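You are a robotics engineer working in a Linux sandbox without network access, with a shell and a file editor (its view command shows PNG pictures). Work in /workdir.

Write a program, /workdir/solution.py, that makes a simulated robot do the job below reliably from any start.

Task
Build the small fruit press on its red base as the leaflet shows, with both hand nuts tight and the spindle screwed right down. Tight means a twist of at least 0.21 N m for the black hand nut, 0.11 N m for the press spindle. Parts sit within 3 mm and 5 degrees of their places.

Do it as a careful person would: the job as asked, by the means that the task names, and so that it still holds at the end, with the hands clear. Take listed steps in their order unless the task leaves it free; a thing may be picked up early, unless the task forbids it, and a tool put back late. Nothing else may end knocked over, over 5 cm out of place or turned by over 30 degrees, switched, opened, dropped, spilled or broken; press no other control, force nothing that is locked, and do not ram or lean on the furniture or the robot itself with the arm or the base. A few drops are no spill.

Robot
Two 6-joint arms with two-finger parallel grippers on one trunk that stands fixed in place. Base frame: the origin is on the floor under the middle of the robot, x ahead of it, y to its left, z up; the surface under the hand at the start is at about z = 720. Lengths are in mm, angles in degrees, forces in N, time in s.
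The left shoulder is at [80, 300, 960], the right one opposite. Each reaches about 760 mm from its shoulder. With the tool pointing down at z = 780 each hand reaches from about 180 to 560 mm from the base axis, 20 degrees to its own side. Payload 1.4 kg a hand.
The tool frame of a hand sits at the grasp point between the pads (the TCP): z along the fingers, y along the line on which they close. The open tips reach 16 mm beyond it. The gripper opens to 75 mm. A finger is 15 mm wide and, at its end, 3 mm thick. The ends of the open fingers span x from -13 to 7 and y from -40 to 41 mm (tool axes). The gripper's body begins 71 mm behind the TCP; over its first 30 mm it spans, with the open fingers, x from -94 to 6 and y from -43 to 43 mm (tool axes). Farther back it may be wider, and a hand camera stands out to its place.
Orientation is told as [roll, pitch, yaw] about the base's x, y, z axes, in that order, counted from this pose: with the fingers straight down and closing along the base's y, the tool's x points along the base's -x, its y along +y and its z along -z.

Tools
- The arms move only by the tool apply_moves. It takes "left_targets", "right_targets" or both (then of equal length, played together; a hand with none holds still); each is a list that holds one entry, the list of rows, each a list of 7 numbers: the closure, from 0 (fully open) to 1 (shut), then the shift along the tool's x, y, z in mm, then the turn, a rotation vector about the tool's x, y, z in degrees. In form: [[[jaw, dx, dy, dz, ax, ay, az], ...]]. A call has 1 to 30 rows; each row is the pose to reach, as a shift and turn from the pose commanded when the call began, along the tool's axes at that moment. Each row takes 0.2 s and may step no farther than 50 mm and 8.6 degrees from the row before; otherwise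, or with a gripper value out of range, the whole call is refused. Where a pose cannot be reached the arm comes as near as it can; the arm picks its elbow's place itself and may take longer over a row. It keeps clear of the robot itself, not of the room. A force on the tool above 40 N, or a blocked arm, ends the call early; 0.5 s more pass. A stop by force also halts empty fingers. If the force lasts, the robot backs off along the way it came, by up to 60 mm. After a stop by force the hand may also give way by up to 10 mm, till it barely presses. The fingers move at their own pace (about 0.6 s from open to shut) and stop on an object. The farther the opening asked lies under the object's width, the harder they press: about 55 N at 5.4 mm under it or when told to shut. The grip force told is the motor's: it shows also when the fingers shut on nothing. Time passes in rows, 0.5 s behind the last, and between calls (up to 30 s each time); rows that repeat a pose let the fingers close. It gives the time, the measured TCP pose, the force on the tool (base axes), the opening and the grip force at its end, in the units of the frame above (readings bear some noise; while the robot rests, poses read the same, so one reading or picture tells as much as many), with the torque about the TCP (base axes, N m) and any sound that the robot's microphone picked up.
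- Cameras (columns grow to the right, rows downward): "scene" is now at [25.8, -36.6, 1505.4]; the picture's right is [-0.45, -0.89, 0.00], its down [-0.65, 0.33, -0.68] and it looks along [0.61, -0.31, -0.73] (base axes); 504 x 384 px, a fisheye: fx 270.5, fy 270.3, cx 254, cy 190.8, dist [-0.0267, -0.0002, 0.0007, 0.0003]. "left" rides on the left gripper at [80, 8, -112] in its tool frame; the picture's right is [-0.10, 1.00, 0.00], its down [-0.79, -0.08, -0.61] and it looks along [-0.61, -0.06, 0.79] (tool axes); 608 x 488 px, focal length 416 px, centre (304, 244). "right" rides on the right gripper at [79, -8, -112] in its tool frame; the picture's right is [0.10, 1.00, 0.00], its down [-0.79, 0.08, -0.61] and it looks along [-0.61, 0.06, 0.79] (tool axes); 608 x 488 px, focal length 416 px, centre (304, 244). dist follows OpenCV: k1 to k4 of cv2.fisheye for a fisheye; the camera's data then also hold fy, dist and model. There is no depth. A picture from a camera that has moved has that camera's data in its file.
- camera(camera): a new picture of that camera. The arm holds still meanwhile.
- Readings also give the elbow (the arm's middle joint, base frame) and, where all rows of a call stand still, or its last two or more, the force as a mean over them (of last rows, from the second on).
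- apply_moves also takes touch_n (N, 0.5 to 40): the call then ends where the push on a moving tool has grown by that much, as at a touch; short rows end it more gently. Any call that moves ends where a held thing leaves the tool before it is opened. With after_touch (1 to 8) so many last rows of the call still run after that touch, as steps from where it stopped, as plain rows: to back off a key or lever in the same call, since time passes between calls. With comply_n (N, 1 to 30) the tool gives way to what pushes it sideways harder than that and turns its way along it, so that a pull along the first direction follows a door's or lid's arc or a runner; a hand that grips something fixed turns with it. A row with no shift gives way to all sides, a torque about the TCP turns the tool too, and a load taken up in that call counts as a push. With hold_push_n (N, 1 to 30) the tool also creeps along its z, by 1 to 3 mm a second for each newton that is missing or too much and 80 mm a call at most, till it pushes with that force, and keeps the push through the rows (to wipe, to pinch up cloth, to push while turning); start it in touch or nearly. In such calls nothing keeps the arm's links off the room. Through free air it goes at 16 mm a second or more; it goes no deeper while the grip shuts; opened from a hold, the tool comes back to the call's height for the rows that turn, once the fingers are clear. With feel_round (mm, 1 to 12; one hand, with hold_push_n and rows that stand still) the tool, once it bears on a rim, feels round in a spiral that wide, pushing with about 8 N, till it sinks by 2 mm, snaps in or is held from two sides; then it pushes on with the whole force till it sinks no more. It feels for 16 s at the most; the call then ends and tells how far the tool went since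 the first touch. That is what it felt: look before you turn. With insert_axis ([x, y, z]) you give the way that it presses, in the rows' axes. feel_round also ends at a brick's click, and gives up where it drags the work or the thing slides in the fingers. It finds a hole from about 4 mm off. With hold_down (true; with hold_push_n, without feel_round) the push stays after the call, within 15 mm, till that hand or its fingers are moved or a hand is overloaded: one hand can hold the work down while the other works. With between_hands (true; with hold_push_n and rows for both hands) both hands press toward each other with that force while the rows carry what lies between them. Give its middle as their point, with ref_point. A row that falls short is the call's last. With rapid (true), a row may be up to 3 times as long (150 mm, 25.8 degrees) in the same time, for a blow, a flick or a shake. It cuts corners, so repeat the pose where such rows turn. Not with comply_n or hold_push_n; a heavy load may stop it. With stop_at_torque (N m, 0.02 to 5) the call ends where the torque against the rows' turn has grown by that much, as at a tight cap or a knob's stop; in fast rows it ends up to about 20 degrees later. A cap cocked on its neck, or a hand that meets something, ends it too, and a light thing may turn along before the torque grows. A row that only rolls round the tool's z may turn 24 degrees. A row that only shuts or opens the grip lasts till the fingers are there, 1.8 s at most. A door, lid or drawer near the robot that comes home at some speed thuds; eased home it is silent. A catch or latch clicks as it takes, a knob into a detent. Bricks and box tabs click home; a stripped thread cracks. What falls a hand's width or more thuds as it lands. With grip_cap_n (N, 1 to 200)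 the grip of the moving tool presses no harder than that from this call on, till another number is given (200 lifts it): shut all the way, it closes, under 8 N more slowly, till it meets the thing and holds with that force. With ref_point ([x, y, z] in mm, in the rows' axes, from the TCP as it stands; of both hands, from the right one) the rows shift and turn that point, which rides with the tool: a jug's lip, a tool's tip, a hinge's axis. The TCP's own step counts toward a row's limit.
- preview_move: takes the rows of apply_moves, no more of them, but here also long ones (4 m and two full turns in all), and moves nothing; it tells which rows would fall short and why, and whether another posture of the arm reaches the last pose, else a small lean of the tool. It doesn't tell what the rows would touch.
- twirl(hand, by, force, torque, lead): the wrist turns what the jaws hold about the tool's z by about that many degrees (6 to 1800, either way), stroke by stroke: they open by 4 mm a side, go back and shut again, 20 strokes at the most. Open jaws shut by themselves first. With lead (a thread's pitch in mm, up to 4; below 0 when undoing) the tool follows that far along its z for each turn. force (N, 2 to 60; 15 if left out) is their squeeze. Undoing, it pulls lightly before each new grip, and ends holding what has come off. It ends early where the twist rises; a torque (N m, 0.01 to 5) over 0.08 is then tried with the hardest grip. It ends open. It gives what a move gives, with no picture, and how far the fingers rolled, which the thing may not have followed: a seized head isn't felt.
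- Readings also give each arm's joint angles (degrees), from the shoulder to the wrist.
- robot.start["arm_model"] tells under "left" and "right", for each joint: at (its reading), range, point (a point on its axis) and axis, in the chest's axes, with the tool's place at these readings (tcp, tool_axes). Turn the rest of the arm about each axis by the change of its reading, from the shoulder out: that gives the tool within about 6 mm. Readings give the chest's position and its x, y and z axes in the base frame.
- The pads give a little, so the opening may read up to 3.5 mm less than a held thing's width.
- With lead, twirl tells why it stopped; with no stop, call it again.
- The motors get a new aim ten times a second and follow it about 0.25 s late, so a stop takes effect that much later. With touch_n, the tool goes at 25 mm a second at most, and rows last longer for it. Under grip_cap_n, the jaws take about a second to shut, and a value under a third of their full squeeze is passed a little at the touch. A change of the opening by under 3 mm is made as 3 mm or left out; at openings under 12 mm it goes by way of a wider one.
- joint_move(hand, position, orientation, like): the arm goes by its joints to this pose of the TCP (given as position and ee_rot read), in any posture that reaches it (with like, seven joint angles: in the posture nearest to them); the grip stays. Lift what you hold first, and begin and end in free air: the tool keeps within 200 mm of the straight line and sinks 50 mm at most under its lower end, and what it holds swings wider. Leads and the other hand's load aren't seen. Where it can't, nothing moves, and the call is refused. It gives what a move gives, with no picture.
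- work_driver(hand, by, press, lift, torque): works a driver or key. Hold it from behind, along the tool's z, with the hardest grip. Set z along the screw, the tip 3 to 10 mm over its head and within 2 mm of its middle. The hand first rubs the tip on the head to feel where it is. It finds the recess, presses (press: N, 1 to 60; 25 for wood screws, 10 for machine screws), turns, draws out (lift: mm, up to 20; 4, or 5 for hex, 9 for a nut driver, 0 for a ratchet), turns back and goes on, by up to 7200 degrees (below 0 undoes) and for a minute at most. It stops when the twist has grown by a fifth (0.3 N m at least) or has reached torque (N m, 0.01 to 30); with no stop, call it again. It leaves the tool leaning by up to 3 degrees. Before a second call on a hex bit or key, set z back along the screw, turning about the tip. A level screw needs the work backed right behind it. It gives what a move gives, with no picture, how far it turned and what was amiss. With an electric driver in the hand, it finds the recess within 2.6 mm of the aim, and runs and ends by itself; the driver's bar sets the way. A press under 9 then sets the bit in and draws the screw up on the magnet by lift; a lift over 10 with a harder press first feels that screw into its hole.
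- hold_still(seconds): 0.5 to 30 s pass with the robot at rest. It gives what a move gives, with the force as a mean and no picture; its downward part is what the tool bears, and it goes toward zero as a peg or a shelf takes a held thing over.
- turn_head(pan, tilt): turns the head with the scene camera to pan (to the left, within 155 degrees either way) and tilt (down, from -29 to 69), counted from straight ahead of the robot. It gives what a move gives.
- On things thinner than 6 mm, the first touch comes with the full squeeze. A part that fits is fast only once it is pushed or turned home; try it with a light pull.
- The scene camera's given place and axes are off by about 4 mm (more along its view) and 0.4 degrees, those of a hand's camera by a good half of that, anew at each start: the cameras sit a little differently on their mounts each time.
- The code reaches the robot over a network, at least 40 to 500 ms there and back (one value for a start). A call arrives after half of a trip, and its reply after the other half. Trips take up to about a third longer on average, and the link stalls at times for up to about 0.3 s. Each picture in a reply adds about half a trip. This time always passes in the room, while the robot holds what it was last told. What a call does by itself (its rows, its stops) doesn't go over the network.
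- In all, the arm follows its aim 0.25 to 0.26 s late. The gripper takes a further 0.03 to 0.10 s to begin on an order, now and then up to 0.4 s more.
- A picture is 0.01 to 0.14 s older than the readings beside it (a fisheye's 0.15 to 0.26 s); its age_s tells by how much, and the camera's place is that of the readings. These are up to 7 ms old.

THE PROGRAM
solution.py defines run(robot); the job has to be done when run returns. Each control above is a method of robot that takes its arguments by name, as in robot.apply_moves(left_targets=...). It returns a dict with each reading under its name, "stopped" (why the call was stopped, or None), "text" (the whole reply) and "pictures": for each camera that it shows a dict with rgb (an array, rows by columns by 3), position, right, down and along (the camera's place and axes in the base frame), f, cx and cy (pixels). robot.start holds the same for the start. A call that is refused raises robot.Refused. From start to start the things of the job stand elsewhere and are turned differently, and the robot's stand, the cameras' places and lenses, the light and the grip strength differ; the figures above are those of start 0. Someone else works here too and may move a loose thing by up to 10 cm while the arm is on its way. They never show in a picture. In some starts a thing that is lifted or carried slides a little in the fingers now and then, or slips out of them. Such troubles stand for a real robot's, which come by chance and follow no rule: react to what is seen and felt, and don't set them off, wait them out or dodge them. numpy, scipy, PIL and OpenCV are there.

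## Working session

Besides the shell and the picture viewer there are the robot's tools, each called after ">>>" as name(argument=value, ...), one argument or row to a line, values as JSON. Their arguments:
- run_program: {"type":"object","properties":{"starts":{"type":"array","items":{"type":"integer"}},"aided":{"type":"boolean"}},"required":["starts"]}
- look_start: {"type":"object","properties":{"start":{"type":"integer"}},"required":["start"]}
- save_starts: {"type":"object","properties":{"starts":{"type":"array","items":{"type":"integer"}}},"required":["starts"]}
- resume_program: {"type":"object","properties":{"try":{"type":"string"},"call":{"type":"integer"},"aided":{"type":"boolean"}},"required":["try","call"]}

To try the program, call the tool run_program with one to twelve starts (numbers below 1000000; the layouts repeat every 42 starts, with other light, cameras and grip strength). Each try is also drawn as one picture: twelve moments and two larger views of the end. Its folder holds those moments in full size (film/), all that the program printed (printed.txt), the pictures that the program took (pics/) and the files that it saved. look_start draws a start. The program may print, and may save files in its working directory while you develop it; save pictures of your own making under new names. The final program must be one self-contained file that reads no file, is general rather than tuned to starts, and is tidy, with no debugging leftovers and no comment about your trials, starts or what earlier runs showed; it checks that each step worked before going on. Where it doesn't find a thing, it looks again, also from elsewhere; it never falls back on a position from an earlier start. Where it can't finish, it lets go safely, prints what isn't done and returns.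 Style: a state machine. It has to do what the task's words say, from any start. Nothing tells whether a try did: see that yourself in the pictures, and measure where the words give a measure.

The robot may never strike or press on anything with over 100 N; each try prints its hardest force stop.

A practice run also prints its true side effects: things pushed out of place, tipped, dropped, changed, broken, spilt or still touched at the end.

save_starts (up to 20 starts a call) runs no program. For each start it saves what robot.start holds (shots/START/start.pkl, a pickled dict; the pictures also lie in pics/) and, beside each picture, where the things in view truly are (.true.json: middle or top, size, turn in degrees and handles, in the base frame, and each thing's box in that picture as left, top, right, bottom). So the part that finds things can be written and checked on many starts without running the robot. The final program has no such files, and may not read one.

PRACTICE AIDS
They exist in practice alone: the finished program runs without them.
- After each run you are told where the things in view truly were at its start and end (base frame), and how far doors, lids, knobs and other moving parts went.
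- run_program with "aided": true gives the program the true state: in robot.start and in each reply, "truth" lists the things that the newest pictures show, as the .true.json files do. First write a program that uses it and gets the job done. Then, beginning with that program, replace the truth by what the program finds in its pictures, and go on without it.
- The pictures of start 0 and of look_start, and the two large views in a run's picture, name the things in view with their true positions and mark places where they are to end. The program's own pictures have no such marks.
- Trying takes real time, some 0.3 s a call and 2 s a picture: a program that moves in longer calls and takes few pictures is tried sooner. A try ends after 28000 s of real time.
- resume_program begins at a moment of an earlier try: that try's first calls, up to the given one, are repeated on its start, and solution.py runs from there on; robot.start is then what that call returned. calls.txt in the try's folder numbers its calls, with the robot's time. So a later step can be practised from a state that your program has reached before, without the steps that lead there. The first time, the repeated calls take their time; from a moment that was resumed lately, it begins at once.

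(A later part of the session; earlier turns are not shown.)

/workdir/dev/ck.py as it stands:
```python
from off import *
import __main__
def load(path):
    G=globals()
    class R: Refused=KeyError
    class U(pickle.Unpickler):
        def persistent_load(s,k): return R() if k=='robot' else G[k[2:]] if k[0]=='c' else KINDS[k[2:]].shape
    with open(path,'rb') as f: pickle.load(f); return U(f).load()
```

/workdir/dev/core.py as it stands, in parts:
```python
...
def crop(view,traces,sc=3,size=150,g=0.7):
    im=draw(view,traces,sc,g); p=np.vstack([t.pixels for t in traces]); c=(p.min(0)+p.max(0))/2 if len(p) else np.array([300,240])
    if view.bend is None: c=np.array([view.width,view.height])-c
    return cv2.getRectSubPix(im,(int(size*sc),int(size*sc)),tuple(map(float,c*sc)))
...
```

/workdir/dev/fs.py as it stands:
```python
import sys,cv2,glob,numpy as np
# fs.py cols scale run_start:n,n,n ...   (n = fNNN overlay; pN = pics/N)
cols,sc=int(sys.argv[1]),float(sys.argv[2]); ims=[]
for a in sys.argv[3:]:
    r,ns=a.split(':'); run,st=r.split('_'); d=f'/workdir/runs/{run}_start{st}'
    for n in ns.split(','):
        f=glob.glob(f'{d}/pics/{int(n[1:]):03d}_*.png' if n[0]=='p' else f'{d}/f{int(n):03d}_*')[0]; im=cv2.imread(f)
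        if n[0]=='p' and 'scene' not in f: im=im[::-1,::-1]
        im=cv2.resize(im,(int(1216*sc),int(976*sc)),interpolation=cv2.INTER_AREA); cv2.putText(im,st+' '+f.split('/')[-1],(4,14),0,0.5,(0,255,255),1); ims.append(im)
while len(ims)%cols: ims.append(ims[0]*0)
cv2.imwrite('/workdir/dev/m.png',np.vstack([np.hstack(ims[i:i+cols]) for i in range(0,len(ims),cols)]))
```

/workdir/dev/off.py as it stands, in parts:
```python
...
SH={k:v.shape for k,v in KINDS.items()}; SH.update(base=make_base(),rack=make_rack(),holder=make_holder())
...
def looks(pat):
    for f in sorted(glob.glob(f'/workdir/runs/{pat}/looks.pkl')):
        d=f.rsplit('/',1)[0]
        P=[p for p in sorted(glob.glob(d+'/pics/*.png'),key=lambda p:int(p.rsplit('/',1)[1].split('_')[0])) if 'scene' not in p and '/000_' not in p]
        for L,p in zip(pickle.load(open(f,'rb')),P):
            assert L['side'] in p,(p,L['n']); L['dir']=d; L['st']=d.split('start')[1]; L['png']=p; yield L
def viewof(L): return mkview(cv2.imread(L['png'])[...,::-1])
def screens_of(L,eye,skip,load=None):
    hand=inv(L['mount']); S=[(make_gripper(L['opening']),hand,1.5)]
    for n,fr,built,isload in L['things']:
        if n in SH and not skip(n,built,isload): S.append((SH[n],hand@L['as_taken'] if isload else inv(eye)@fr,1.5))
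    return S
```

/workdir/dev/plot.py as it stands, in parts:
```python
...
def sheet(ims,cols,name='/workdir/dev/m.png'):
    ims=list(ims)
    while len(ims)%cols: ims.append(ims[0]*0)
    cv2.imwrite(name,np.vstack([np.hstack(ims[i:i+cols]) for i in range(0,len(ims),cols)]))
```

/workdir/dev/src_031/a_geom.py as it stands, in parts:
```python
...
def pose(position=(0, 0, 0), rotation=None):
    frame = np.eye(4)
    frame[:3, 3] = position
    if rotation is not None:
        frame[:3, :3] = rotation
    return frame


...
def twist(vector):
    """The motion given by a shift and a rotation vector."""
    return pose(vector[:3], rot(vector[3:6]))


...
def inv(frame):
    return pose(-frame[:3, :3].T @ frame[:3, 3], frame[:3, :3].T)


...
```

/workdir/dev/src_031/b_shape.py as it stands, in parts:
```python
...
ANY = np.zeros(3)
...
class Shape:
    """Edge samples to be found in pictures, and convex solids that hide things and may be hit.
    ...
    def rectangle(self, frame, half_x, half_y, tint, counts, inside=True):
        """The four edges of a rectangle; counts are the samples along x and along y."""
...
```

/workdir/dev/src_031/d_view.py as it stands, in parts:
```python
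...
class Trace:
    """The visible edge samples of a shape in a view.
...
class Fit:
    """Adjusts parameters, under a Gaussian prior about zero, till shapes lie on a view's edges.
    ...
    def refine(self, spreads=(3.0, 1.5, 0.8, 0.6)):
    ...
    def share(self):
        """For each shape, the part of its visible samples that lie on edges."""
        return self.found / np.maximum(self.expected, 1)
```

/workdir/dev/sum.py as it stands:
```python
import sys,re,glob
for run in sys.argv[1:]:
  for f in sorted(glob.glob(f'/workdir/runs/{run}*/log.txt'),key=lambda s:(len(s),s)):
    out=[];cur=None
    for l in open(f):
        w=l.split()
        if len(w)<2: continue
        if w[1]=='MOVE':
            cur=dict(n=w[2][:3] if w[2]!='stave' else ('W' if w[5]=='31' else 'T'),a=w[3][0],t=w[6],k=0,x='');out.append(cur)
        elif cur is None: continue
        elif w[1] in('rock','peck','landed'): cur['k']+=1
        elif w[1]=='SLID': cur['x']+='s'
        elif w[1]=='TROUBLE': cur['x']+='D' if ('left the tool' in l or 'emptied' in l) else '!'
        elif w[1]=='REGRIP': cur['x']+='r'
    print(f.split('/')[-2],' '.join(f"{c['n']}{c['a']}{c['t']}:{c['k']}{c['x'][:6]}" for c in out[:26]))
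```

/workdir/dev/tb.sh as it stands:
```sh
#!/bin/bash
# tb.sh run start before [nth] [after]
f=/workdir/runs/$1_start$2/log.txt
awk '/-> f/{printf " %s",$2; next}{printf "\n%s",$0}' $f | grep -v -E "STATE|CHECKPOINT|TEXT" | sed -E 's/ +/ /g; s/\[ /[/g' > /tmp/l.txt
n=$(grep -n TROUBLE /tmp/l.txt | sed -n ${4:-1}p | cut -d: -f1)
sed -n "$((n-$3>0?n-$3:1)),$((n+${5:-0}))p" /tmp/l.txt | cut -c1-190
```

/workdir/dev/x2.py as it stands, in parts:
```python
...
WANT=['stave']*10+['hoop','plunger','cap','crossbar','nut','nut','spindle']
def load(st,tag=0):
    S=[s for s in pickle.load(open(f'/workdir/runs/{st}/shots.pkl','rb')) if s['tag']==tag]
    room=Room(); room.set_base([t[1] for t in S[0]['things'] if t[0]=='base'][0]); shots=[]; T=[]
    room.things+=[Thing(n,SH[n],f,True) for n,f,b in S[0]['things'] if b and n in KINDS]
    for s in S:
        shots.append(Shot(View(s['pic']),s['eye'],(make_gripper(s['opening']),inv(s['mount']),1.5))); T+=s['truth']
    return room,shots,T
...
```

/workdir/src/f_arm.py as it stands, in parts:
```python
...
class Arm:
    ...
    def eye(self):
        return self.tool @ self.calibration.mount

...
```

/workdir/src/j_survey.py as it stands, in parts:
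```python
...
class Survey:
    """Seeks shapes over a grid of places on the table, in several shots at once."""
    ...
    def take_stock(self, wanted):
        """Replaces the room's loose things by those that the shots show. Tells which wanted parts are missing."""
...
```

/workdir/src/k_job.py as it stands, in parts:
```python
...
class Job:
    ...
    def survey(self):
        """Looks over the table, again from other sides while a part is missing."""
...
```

```bash
cd /workdir
ls -d runs/032*; free -m; python3 dev/sum.py 032; for s in 19 23 24 27 29 30; do echo == $s; grep -E "TROUBLE|REGRIP" runs/032_start$s/log.txt | cut -c1-130 | head -5; done
```

```text
runs/032_start19
runs/032_start20
runs/032_start21
runs/032_start22
runs/032_start23
runs/032_start24
runs/032_start25
runs/032_start26
runs/032_start27
runs/032_start28
runs/032_start29
runs/032_start30
               total        used        free      shared  buff/cache   available
Mem:            3984         287        3779          13          81        3696
Swap:              0           0           0
032_start19 Wr25:1 Wr35:1 Tl40:3s Wr5:1 Wl25:1 Wr30:2 Wr30:1 Tr10:1 Tr25:1 Tl25:1 hoor15:1 plur20:1 capl30:1 cror35:1 nutl40:1 nutr40:1 spil40:3
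032_start20 Wr25:1 Wr30:1 Tl40:1s Wr5:1 Wl25:1 Wr25:1s Wr30:1 Tr10:1 Tr30:1 Tl25:1 hoor15:0
032_start21 Wr30:1s Wr30:1 Tl40:3s!r Wr40:1 Wr5:1 Wl25:1 Wr30:1 Wr30:1 Tr10:1 Tr25:1 Tl25:1 hoor15:0
032_start22 Wr30:1 Wr30:1 Tr40:1 Wr5:1 Wl25:1 Wr30:1 Wr30:1 Wl40:1 Tr25:1 Tl25:1 hoor15:1s plur20:0D
032_start23 Wr25:1 Wr30:1 Wr40:1 Wr5:1 Wl25:1s Wr25:1 Wr30:1 Tr10:1 Wl20:1 Tl25:1 hoor15:1 plur20:1 capl25:2 cror30:1s nutl35:1 nutl50:1 spil35:0! spil35:1
032_start24 Wr25:1 Wr25:1 Wl10:2 Wr5:1 Wl20:1 Wr25:1 Wr30:1 Tr10:1 Tr20:1 Tl30:1 hoor15:1 plur25:1 capl25:1 cror25:1 nutl25:1 nutl50:1!!!!!!
032_start25 Wr30:1 Wr35:1 Tl40:1ss Wr10:1 Wr15:1 Wr30:1 Wr30:1 Wl45:1 Tr25:1 Tl25:1 hoor15:1
032_start26 Wr25:1 Wr30:1 Wr40:1 Wr5:1 Wl25:1 Wr25:1 Wr30:1 Tr10:1 Tr25:1 Tl25:1 hoor15:1 plur30:0D
032_start27 Wr25:1 Wr35:1 Wr40:1 Wr5:1 Wl25:1 Wr25:1 Wr30:1 Tr10:1 Tr25:1 Tl25:1 hoor15:1 plur30:0! plur20:1 capl30:2 cror30:0r cror30:0! cror30:0! cror30:0! cror30:0! cror30:0! cror30:0! cror30:0! cror30:0! cror30:0! cror30:0! cror30:0!
032_start28 Wr25:1 Wr30:1 Wr40:1s Wr5:1 Wl25:1 Wr25:1 Wr30:1 Tr10:1s Tr25:0
032_start29 Wr25:1 Wr30:2 Wr40:1 Wr5:1 Wl25:1 Wr25:0! Wr25:0! Wr25:1 Wr30:1 Tr10:1 Tr25:1 Tl25:1 hoor15:1 plur20:1 capr30:1 cror25:2 nutl35:0D nutl35:1 nutr35:1 spil35:1
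032_start30 Wr25:1 Wr30:1 Tl40:1 Wr5:1 Wl25:1 Wr25:1 Wr30:1 Tr10:1 Tr25:1 Tl25:1 hoor15:1 plur20:1 capl25:1 cror30:1 nutl35:1 nutl50:1 spil35:1s!!!r spil35:2
== 19
== 23
2960 TROUBLE the spindle is not where it was
== 24
2639 TROUBLE the right arm can't reach there
2641 TROUBLE the right arm can't reach there
2644 TROUBLE the right arm can't reach there
2646 TROUBLE the right arm can't reach there
2648 TROUBLE the right arm can't reach there
== 27
1212 TROUBLE the plunger is not where it was
2305 REGRIP
2352 TROUBLE the right arm was stopped: stopped in row 5 (right hand): the force on the tool passed its limit at 40 N (the reading
2417 TROUBLE the right arm was stopped: stopped in row 5 (right hand): the force on the tool passed its limit at 42 N (the reading
2488 TROUBLE the right arm was stopped: stopped in row 5 (right hand): the force on the tool passed its limit at 45 N (the reading
== 29
694 TROUBLE the stave is not where it was
793 TROUBLE the stave is not where it was
2401 TROUBLE the left arm was stopped: stopped in row 10 (left hand): the held thing left the tool; the commanded pose is now the 
== 30
3200 TROUBLE the left arm can't reach there
3203 TROUBLE the left arm can't reach there
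3208 TROUBLE the left arm can't reach there
3217 REGRIP
```

```bash
cd /workdir; for s in 20 21 22 25 26 28; do echo == $s; ls runs/032_start$s | grep -v "^f[0-9]\|^s[0-9]" | tr '\n' ' '; tail -3 runs/032_start$s/log.txt | cut -c1-150; ls -l --time-style=full-iso runs/032_start$s/log.txt | cut -c30-; done; ls -l --time-style=full-iso runs/032_start*/log.txt runs/032_start19/cal.pkl runs/032_start30/cal.pkl | cut -c30-; dmesg 2>/dev/null | tail -5; cat /sys/fs/cgroup/memory.events 2>/dev/null; nproc
```

```text
== 20
cal.pkl log.txt looks.pkl pics printed.txt shots.pkl solution.py 1231 STATE bring t 798.6 call 382
1241   route 2 5.02 [23.15 28.25]
1346   HELD [0.56 1.19 1.28] 2 est 1.43 op 15.5
3 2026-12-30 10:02:15.041405501 +0000 runs/032_start20/log.txt
== 21
cal.pkl log.txt looks.pkl pics printed.txt shots.pkl solution.py 2140 MOVE hoop right 6.63 16 15 [ 440.3  -368.1   719.73] [477.25 -54.99 828.7 ] 0.0
2140 STATE fetch t 792.7 call 437
2141   route 3 1.12 [20.08 45.  ]
0 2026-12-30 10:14:39.073428506 +0000 runs/032_start21/log.txt
== 22
cal.pkl log.txt looks.pkl pics printed.txt shots.pkl solution.py 1325 STATE survey t 766.0 call 419
1347   route 3 6.56 [37.56 45.  ]
1598   route 2 10.56 [45. 45.]
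0 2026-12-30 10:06:26.037413262 +0000 runs/032_start22/log.txt
== 25
cal.pkl log.txt looks.pkl pics printed.txt shots.pkl solution.py 1208    creep [ 1.29  2.28 11.24] [0.3 0.9 3. ]
1210    creep [ 1.82  2.41 11.57] [1.7 1.2 4. ]
1218   HELD [0.3  0.02 0.15] 0 est 0.09 op 15.2
0 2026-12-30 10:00:06.217401518 +0000 runs/032_start25/log.txt
== 26
cal.pkl log.txt looks.pkl pics printed.txt shots.pkl solution.py 2120    exam [ 300.81 -245.36  720.  ] 86.0 338 555 0.6 0.71
2120    exam [ 238.31 -100.36  720.  ] 90.0 158 529 0.29 0.53
2120   find plunger
3 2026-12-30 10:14:42.289428605 +0000 runs/032_start26/log.txt
== 28
cal.pkl log.txt looks.pkl pics printed.txt shots.pkl solution.py 1225   base right [-0.33  0.48  0.14 -0.14 -0.08  0.08] [14] [0.58]
1225   hover [ -0.32  -6.14 122.29  -1.74   0.48  -0.17]
1240   HELD [1.52 3.   0.83] 1 est 0.23 op 11.1
6 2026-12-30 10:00:27.241402168 +0000 runs/032_start28/log.txt
79 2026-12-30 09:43:44.485371164 +0000 runs/032_start19/cal.pkl
77 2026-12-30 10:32:20.505461324 +0000 runs/032_start19/log.txt
53 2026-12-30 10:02:15.041405501 +0000 runs/032_start20/log.txt
40 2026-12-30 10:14:39.073428506 +0000 runs/032_start21/log.txt
60 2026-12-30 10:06:26.037413262 +0000 runs/032_start22/log.txt
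21 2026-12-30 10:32:19.725461300 +0000 runs/032_start23/log.txt
04 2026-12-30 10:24:00.465445864 +0000 runs/032_start24/log.txt
70 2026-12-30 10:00:06.217401518 +0000 runs/032_start25/log.txt
33 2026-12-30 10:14:42.289428605 +0000 runs/032_start26/log.txt
56 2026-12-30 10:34:45.173465797 +0000 runs/032_start27/log.txt
86 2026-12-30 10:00:27.241402168 +0000 runs/032_start28/log.txt
61 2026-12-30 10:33:04.353462680 +0000 runs/032_start29/log.txt
79 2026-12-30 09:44:35.337372737 +0000 runs/032_start30/cal.pkl
09 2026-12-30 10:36:31.273469078 +0000 runs/032_start30/log.txt
2
```

```bash
cd /workdir; dev/tb.sh 032 22 7 1 0; dev/tb.sh 032 26 7 1 0; dev/tb.sh 032 29 6 3 0; grep -A1 STOCK runs/032_start2[269]/log.txt | grep -v "'sta'" | cut -c1-420; cd dev; /usr/bin/time -v python3 x2.py 031_16 2>&1 | grep -E "Maximum|^16"; /usr/bin/time -v python3 -c "from off import *" 2>&1 | grep Maximum
```

```text
1210 MOVE plunger right 2.69 28 20 [563.51 -373.07 719.84] [474.47 -66.8 746. ] 0.0
1212 route 2 0.96 [45. 45.]
1216 fit plunger [0.13 -0.17 0.2 -0.08 0.03 -0. ] [104] [0.93] f057
1219 fit plunger [0.47 0.84 -0.32 0.06 0.02 -0. ] [124] [0.94] f058
1222 grasp err [0.05 0.57 0.53 0.03 0.09 -0.12]
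1224 opening 26.6
1228 STOP stopped in row 6 (right hand): the held thing left the tool; the commanded pose is now the measured one []
1228 TROUBLE the right arm was stopped: stopped in row 6 (right hand): the held thing left the tool; the commanded pose is now the measured one
1129 fit plunger [0.15 -0.89 -0.56 -0.11 0.05 -0. ] [82] [0.88] f056
1132 fit plunger [0.26 0.51 -0.23 0.05 0.03 -0. ] [98] [0.88] f057
1135 grasp err [-0.35 -0.1 0.96 -0.31 0.04 -0. ]
1136 opening 27.0
1139 lifted [641. -367.51 881.65] 27.0 [-4. 0.6 -2.3]
1140 route 9 2.68 [24.12 25.8 ]
1145 STOP stopped in row 9 (right hand): the held thing left the tool; the commanded pose is now the measured one []
1145 TROUBLE the right arm was stopped: stopped in row 9 (right hand): the held thing left the tool; the commanded pose is now the measured one
2388 route 27 3.2 [45. 38.28]
2392 fit nut [-1.55 -0.14 0.48 0.06 0.3 -0.01] [66] [0.88] f074
2394 fit nut [1.17 -0.69 -0.62 0.07 0.05 -0. ] [63] [0.84] f075
2397 grasp err [-0.52 -0.24 0.59 -0.16 -0.02 0. ]
2398 opening 28.8
2401 STOP stopped in row 10 (left hand): the held thing left the tool; the commanded pose is now the measured one []
2401 TROUBLE the left arm was stopped: stopped in row 10 (left hand): the held thing left the tool; the commanded pose is now the measured one
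runs/032_start22/log.txt-201 STATE calibrate t 80.2 call 41
--
runs/032_start26/log.txt-196 STATE calibrate t 72.5 call 41
--
runs/032_start26/log.txt:1197 STOCK missing ['plunger'] [('cro', 309, -140, 719, 1), ('nut', 508, 235, 726, 2), ('nut', 570, 257, 721, 8), ('spi', 637, 241, 725, -1), ('cap', 452, 249, 720, 8)]
runs/032_start26/log.txt-1197   TRUE [('plunger', 617, -248, 802, -58, 21)]
--
runs/032_start29/log.txt-180 STATE calibrate t 77.0 call 42
--
runs/032_start29/log.txt-767 STATE choose t 454.8 call 248
--
runs/032_start29/log.txt-860 STATE choose t 518.0 call 272
--
runs/032_start29/log.txt:2439 STOCK missing [] [('nut', 422, 217, 721, 5), ('nut', 484, 261, 725, 1), ('spi', 545, 249, 726, -1)]
runs/032_start29/log.txt-2439 STATE choose t 1049.7 call 557
```

```bash
cd /workdir; echo 24; dev/tb.sh 032 24 12 1 3; echo 30;  dev/tb.sh 032 30 22 1 6; echo 27; dev/tb.sh 032 27 27 2 0
```

```text
24
2603 hover [4.41 0.27 20.87 -0.32 -0.08 0.19]
2613 creep [2.08 -0.08 8.13] [0.7 -1.8 3. ]
2615 creep [1.04 1.94 6.35] [-4.1 6.1 0.5]
2616 creep [1.44 2.19 6.69] [1.6 -2.9 3. ]
2618 creep [1.22 2.19 6.51] [-0.9 0.1 0.6]
2618 landed [0. 0.] [1.22 2.19 6.51 0.2 -0.11 0.26] [-0.9 0.1 0.6]
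2624 creep [-0.61 3.1 8.28] [0.9 -0.7 -2.9]
2626 creep [-0.77 3.04 8.22] [-2.9 0.8 -4.6]
2628 creep [-0.76 3.24 8.22] [-3.4 0.6 -3.8]
2628 turned 4.39 pulled [-0.76 3.24 8.22 0.12 -0.21 0.19] [-3.4 0.6 -3.8]
2633 SCREW right 5 160.0
2633 route 1 6.56 [20.26 45. ]
2639 TROUBLE the right arm can't reach there
2640 SCREW right 5 160.0
2641 TROUBLE the right arm can't reach there
2642 SCREW right 5 160.0
30
3139 stroke 15 -13.35 -0.25 [-0.03 -0.02 -0.04] 31.1
3145 twist 3.0 1.31 [0.05 -0.54 0.19]
3147 twist 6.0 3.92 [0.1 0.03 0.23]
3149 twist 9.0 6.73 [0.04 0.08 0.3 ]
3151 twist 12.0 9.34 [0.11 0.3 0.39]
3154 twist 15.0 12.19 [0.07 0.29 0.44]
3156 twist 18.0 14.47 [0.04 0.03 0.48]
3166 base right [-1.75 0.82 0.59 0.16 0.32 0.09] [63 112] [0.8 0.97]
3166 gauge nut [-0.86 -1.31 0.35 0. ] [62] [0.83] h 0.11 f087
3166 MOVE spindle left 7.66 28 35 [623.55 256.79 725.84] [475.69 -56.2 890.3 ] 60.0
3166 route 1 8.25 [26.98 45. ]
3171 route 7 2.69 [45. 45.]
3177 fit spindle [-0.12 0.54 -0.43 0.02 -0.27 1.6 ] [64] [0.81] f088
3180 fit spindle [-0.2 0.35 -0.27 0.08 0.01 0.13] [57] [0.75] f089
3184 grasp err [1.02 -0.8 0.25 0.24 0.21 0.07]
3185 opening 27.2
3192 lifted [609.76 258.07 839.56] 27.2 [0. -0.1 -2.8]
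3192 route 2 4.45 [18.48 11.79]
3200 load spindle [-0.14 0.08 -0.82 -0.08 -5.83 0.07] [52] [0.84] op 27.2 f090
3200 SLID
3200 base left [-1.85 0.44 0.45 0.05 -0.26 0.03] [7 77] [1. 0.91]
3200 hover [4.26 -2.75 33.47 0.33 -5.11 -0.22]
3200 TROUBLE the left arm can't reach there
3203 TROUBLE the left arm can't reach there
3208 creep [-4.82 3.34 23.49] [5.2 -6.3 2.1]
3208 TROUBLE the left arm can't reach there
3213 creep [-5.21 6.76 26.83] [0.9 -1.7 -0.8]
3215 creep [-8.05 8.59 26.38] [1.2 -1.3 -0.7]
3217 creep [-7.14 8.43 26.82] [1.8 -1.6 -0.2]
27
2284 fit crossbar [0.48 0.16 -0.33 -0.01 -0.05 0.05] [107] [1.] f070
2291 grasp err [6.72 -4.85 -12.47 1.91 2.84 1.46]
2293 opening 33.8
2298 lifted [342.1 -81.22 891.21] 33.8 [-0.4 0. -5. ]
2299 route 2 5.58 [29.35 33.95]
2303 HELD [-1.4 2.09 -0.43] 4 est 1.24 op 33.8
2305 load crossbar [0.13 0.02 -1.09 -0.56 -1.23 -0.7 ] [83] [0.86] op 33.8 f071
2305 base right [0. 0. 0. 0. 0. 0.] [0] [0.]
2305 hover [9.95 -2.89 40.72 1.22 -1.93 2.08]
2305 REGRIP
2305 route 4 1.3 [11.79 27.78]
2312 HELD [-0.03 1.57 -1.87] 4 est 1.55 op 33.8
2313 load crossbar [-1.48 -0.13 0.96 -0.42 -0.02 -0.52] [97] [0.99] op 33.8 f072
2314 base right [-0.14 -0.99 -0.95 0.18 -0.03 0.19] [96] [0.88]
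2314 hover [5.61 7.21 95.27 1.57 2. 1.01]
2322 HELD [0.39 1.33 0.62] 2 est 0.55 op 33.8
2324 load crossbar [-1.7 -0.07 1.25 -0.41 -0.11 -0.49] [96] [0.98] op 33.8 f073
2324 base right [0. 0.16 -1.01 0.12 0.05 -0.19] [57] [0.92]
2324 hover [0.06 2.84 12.31 0.36 0.37 0.51]
2331 creep [-3.38 2.78 0.75] [-1.5 -0.9 1.7]
2333 creep [-1.2 0.06 -0.06] [-3. -1.8 4.5]
2335 creep [-1.07 0.02 -0.16] [-2.2 -2.2 5.8]
2339 MOVE crossbar right 11.92 34 30 [338.55 -70.79 719.2 ] [473.42 -64.47 895. ] 0.0
2340 route 1 2.77 [5.06 25.85]
2343 fit crossbar [3.38 -0.11 0.23 0.2 -0.11 -0.3 ] [129] [1.] f074
2345 fit crossbar [1.18 0.77 -0.4 -0.06 -0.02 0.19] [105] [1.] f075
2352 STOP stopped in row 5 (right hand): the force on the tool passed its limit at 40 N (the readings are from after the stop); the commanded pose is now the measured one []
2352 TROUBLE the right arm was stopped: stopped in row 5 (right hand): the force on the tool passed its limit at 40 N (the readings are from after the stop); the commanded pose is now the me
```

```bash
cd /workdir; python3 dev/fs.py 3 0.5 032_27:69,70,74,75 032_29:27,28; dev/tb.sh 032 29 5 1 0; dev/tb.sh 032 29 5 2 6;  dev/tb.sh 032 23 4 1 5;  dev/tb.sh 032 27 4 1 4; cat > dev/mem.py <<'E'
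import resource,sys
sys.argv=['x','031_16']
from x2 import *
print(resource.getrusage(0).ru_maxrss/1e3)
room,shots,T=load('031_start16',0); print(resource.getrusage(0).ru_maxrss/1e3)
t=time.time(); Survey(room,shots).take_stock(WANT); print(resource.getrusage(0).ru_maxrss/1e3,time.time()-t)
E
cd dev; python3 mem.py
```

```text
678 CHECK stave [0.95 0.54 -1.26 0.28 -0.02 0.56] [82] [0.94]
680 MOVE stave right -0.77 31 25 [566.5 -220.81 728. ] [539.75 -57.18 746. ] 0.0
680 route 5 1.55 [7.73 45. ]
690 route 1 1.13 [45. 30.08]
694 fit stave [-0.79 0.29 -6.85 -0.04 -0.04 0.12] [35] [0.65] f026
694 TROUBLE the stave is not where it was
767 exam [343.25 250.09 726. ] 0.0 39 117 0.3 0.32
767 STOCK missing [] [('sta', 438, -233, 728, 0), ('sta', 523, -224, 728, 1), ('sta', 566, -220, 728, 1), ('sta', 388, 120, 728, 1), ('sta', 517, 121, 728, 1), ('cro', 306, -52, 718, 1), ('h
768 MOVE stave right -0.78 31 25 [566.5 -220.71 728. ] [539.75 -57.18 746. ] 0.0
790 route 1 11.27 [45. 30.02]
793 fit stave [-2.77 0.01 -3.99 0.05 -0.03 -0.79] [31] [0.56] f027
793 TROUBLE the stave is not where it was
795 route 1 1.3 [30.73 45. ]
799 route 2 9.42 [45. 45.]
805 base left [-0.09 -0.01 0.14 -0.04 0.03 -0.03] [236] [0.94]
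805 route 1 14.83 [45. 37.39]
808 base left [0.02 -0.58 -0.06 -0.03 0.02 -0.05] [255] [0.92]
809 route 1 19.98 [38.73 45. ]
2946 route 1 6.15 [18.59 45. ]
2951 route 9 21.77 [45. 45.]
2956 fit spindle [2.61 0.98 -1.74 0.13 -0.26 0.42] [60] [0.76] f087
2960 fit spindle [0.41 -1.5 0.32 -0.14 -0.01 -0.61] [46] [0.61] f088
2960 TROUBLE the spindle is not where it was
2963 route 4 7.17 [23.32 45. ]
2967 base left [0.23 0.3 0.46 0.04 0.07 0. ] [159 0] [0.88 0. ]
2968 route 1 24.73 [45. 45.]
2972 base left [1.07 2.51 -0.35 0.45 -0.15 -0.23] [156 74] [0.84 1. ]
2972 route 1 26.25 [45. 45.]
1201 MOVE plunger right -1.03 28 30 [646.55 -376.11 720.01] [473.42 -64.47 746. ] 0.0
1204 route 1 11.61 [32.98 45. ]
1208 fit plunger [-1.02 -0.83 0.02 -0.11 0.13 -0. ] [84] [0.95] f055
1212 fit plunger [-1.09 -1.81 -1.07 0.2 -0.15 0. ] [14] [0.13] f056
1212 TROUBLE the plunger is not where it was
1213 route 6 5.48 [15.92 45. ]
1219 route 2 13.25 [45. 45.]
1224 base left [0.31 0.4 -0.12 -0.03 0.05 -0.01] [179] [0.96]
1224 route 1 22.22 [45. 42.38]
96.704
183.944
342.344 17.94784116744995
```

View /workdir/dev/m.png

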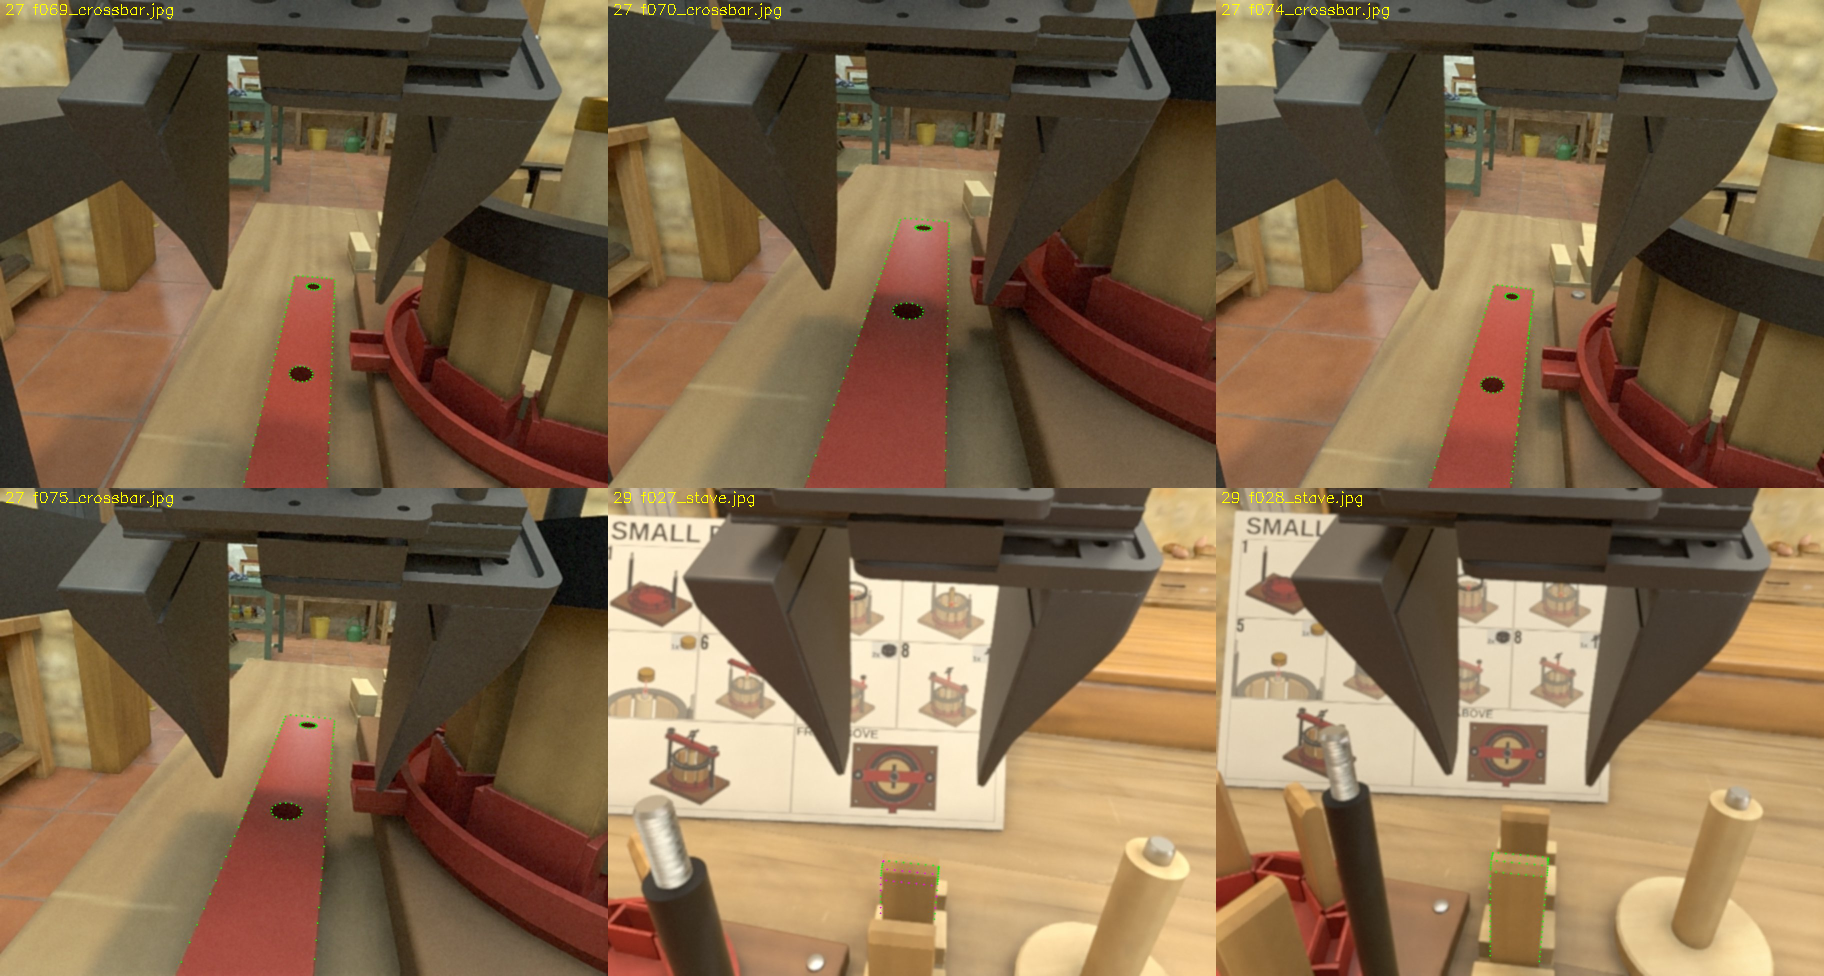

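```bash
cd /workdir
cat > dev/y6.py <<'E'
from off import *
ims=[]
sp=Shape(); sp.rectangle(pose((-100.5,0,33)),11.5,11,ANY,(8,8)); sp.rectangle(pose((-100.5,0,22)),11.5,11,ANY,(8,8))
for L in looks('032_start27'):
    if L['f'] in (69,70) or L['n'] in (5,9,11) or L['load'] is None and L['f']==1 and len(ims)<3:
        v=viewof(L); eye=L['tool']@L['mount']; W=L['things'][0][1]
        f=Fit(v,[SH['base']],lambda x:[inv(eye@twist(x))@W],[3,3,3,.5,.5,.5],screens_of(L,eye,lambda n,b,l:n=='base')).refine((5,3,1.5,.8))
        if f.share[0]>.7 and len(ims)<6: ims.append(crop(v,[Trace(v,sp,f.scene(f.x)[0])],4,100))
sheet(ims,3,'/workdir/dev/m2.png')
E
cd dev; python3 y6.py; cd ..; python3 dev/fs.py 3 0.5 032_23:87,88 032_30:89
```

```text
(no output)
```

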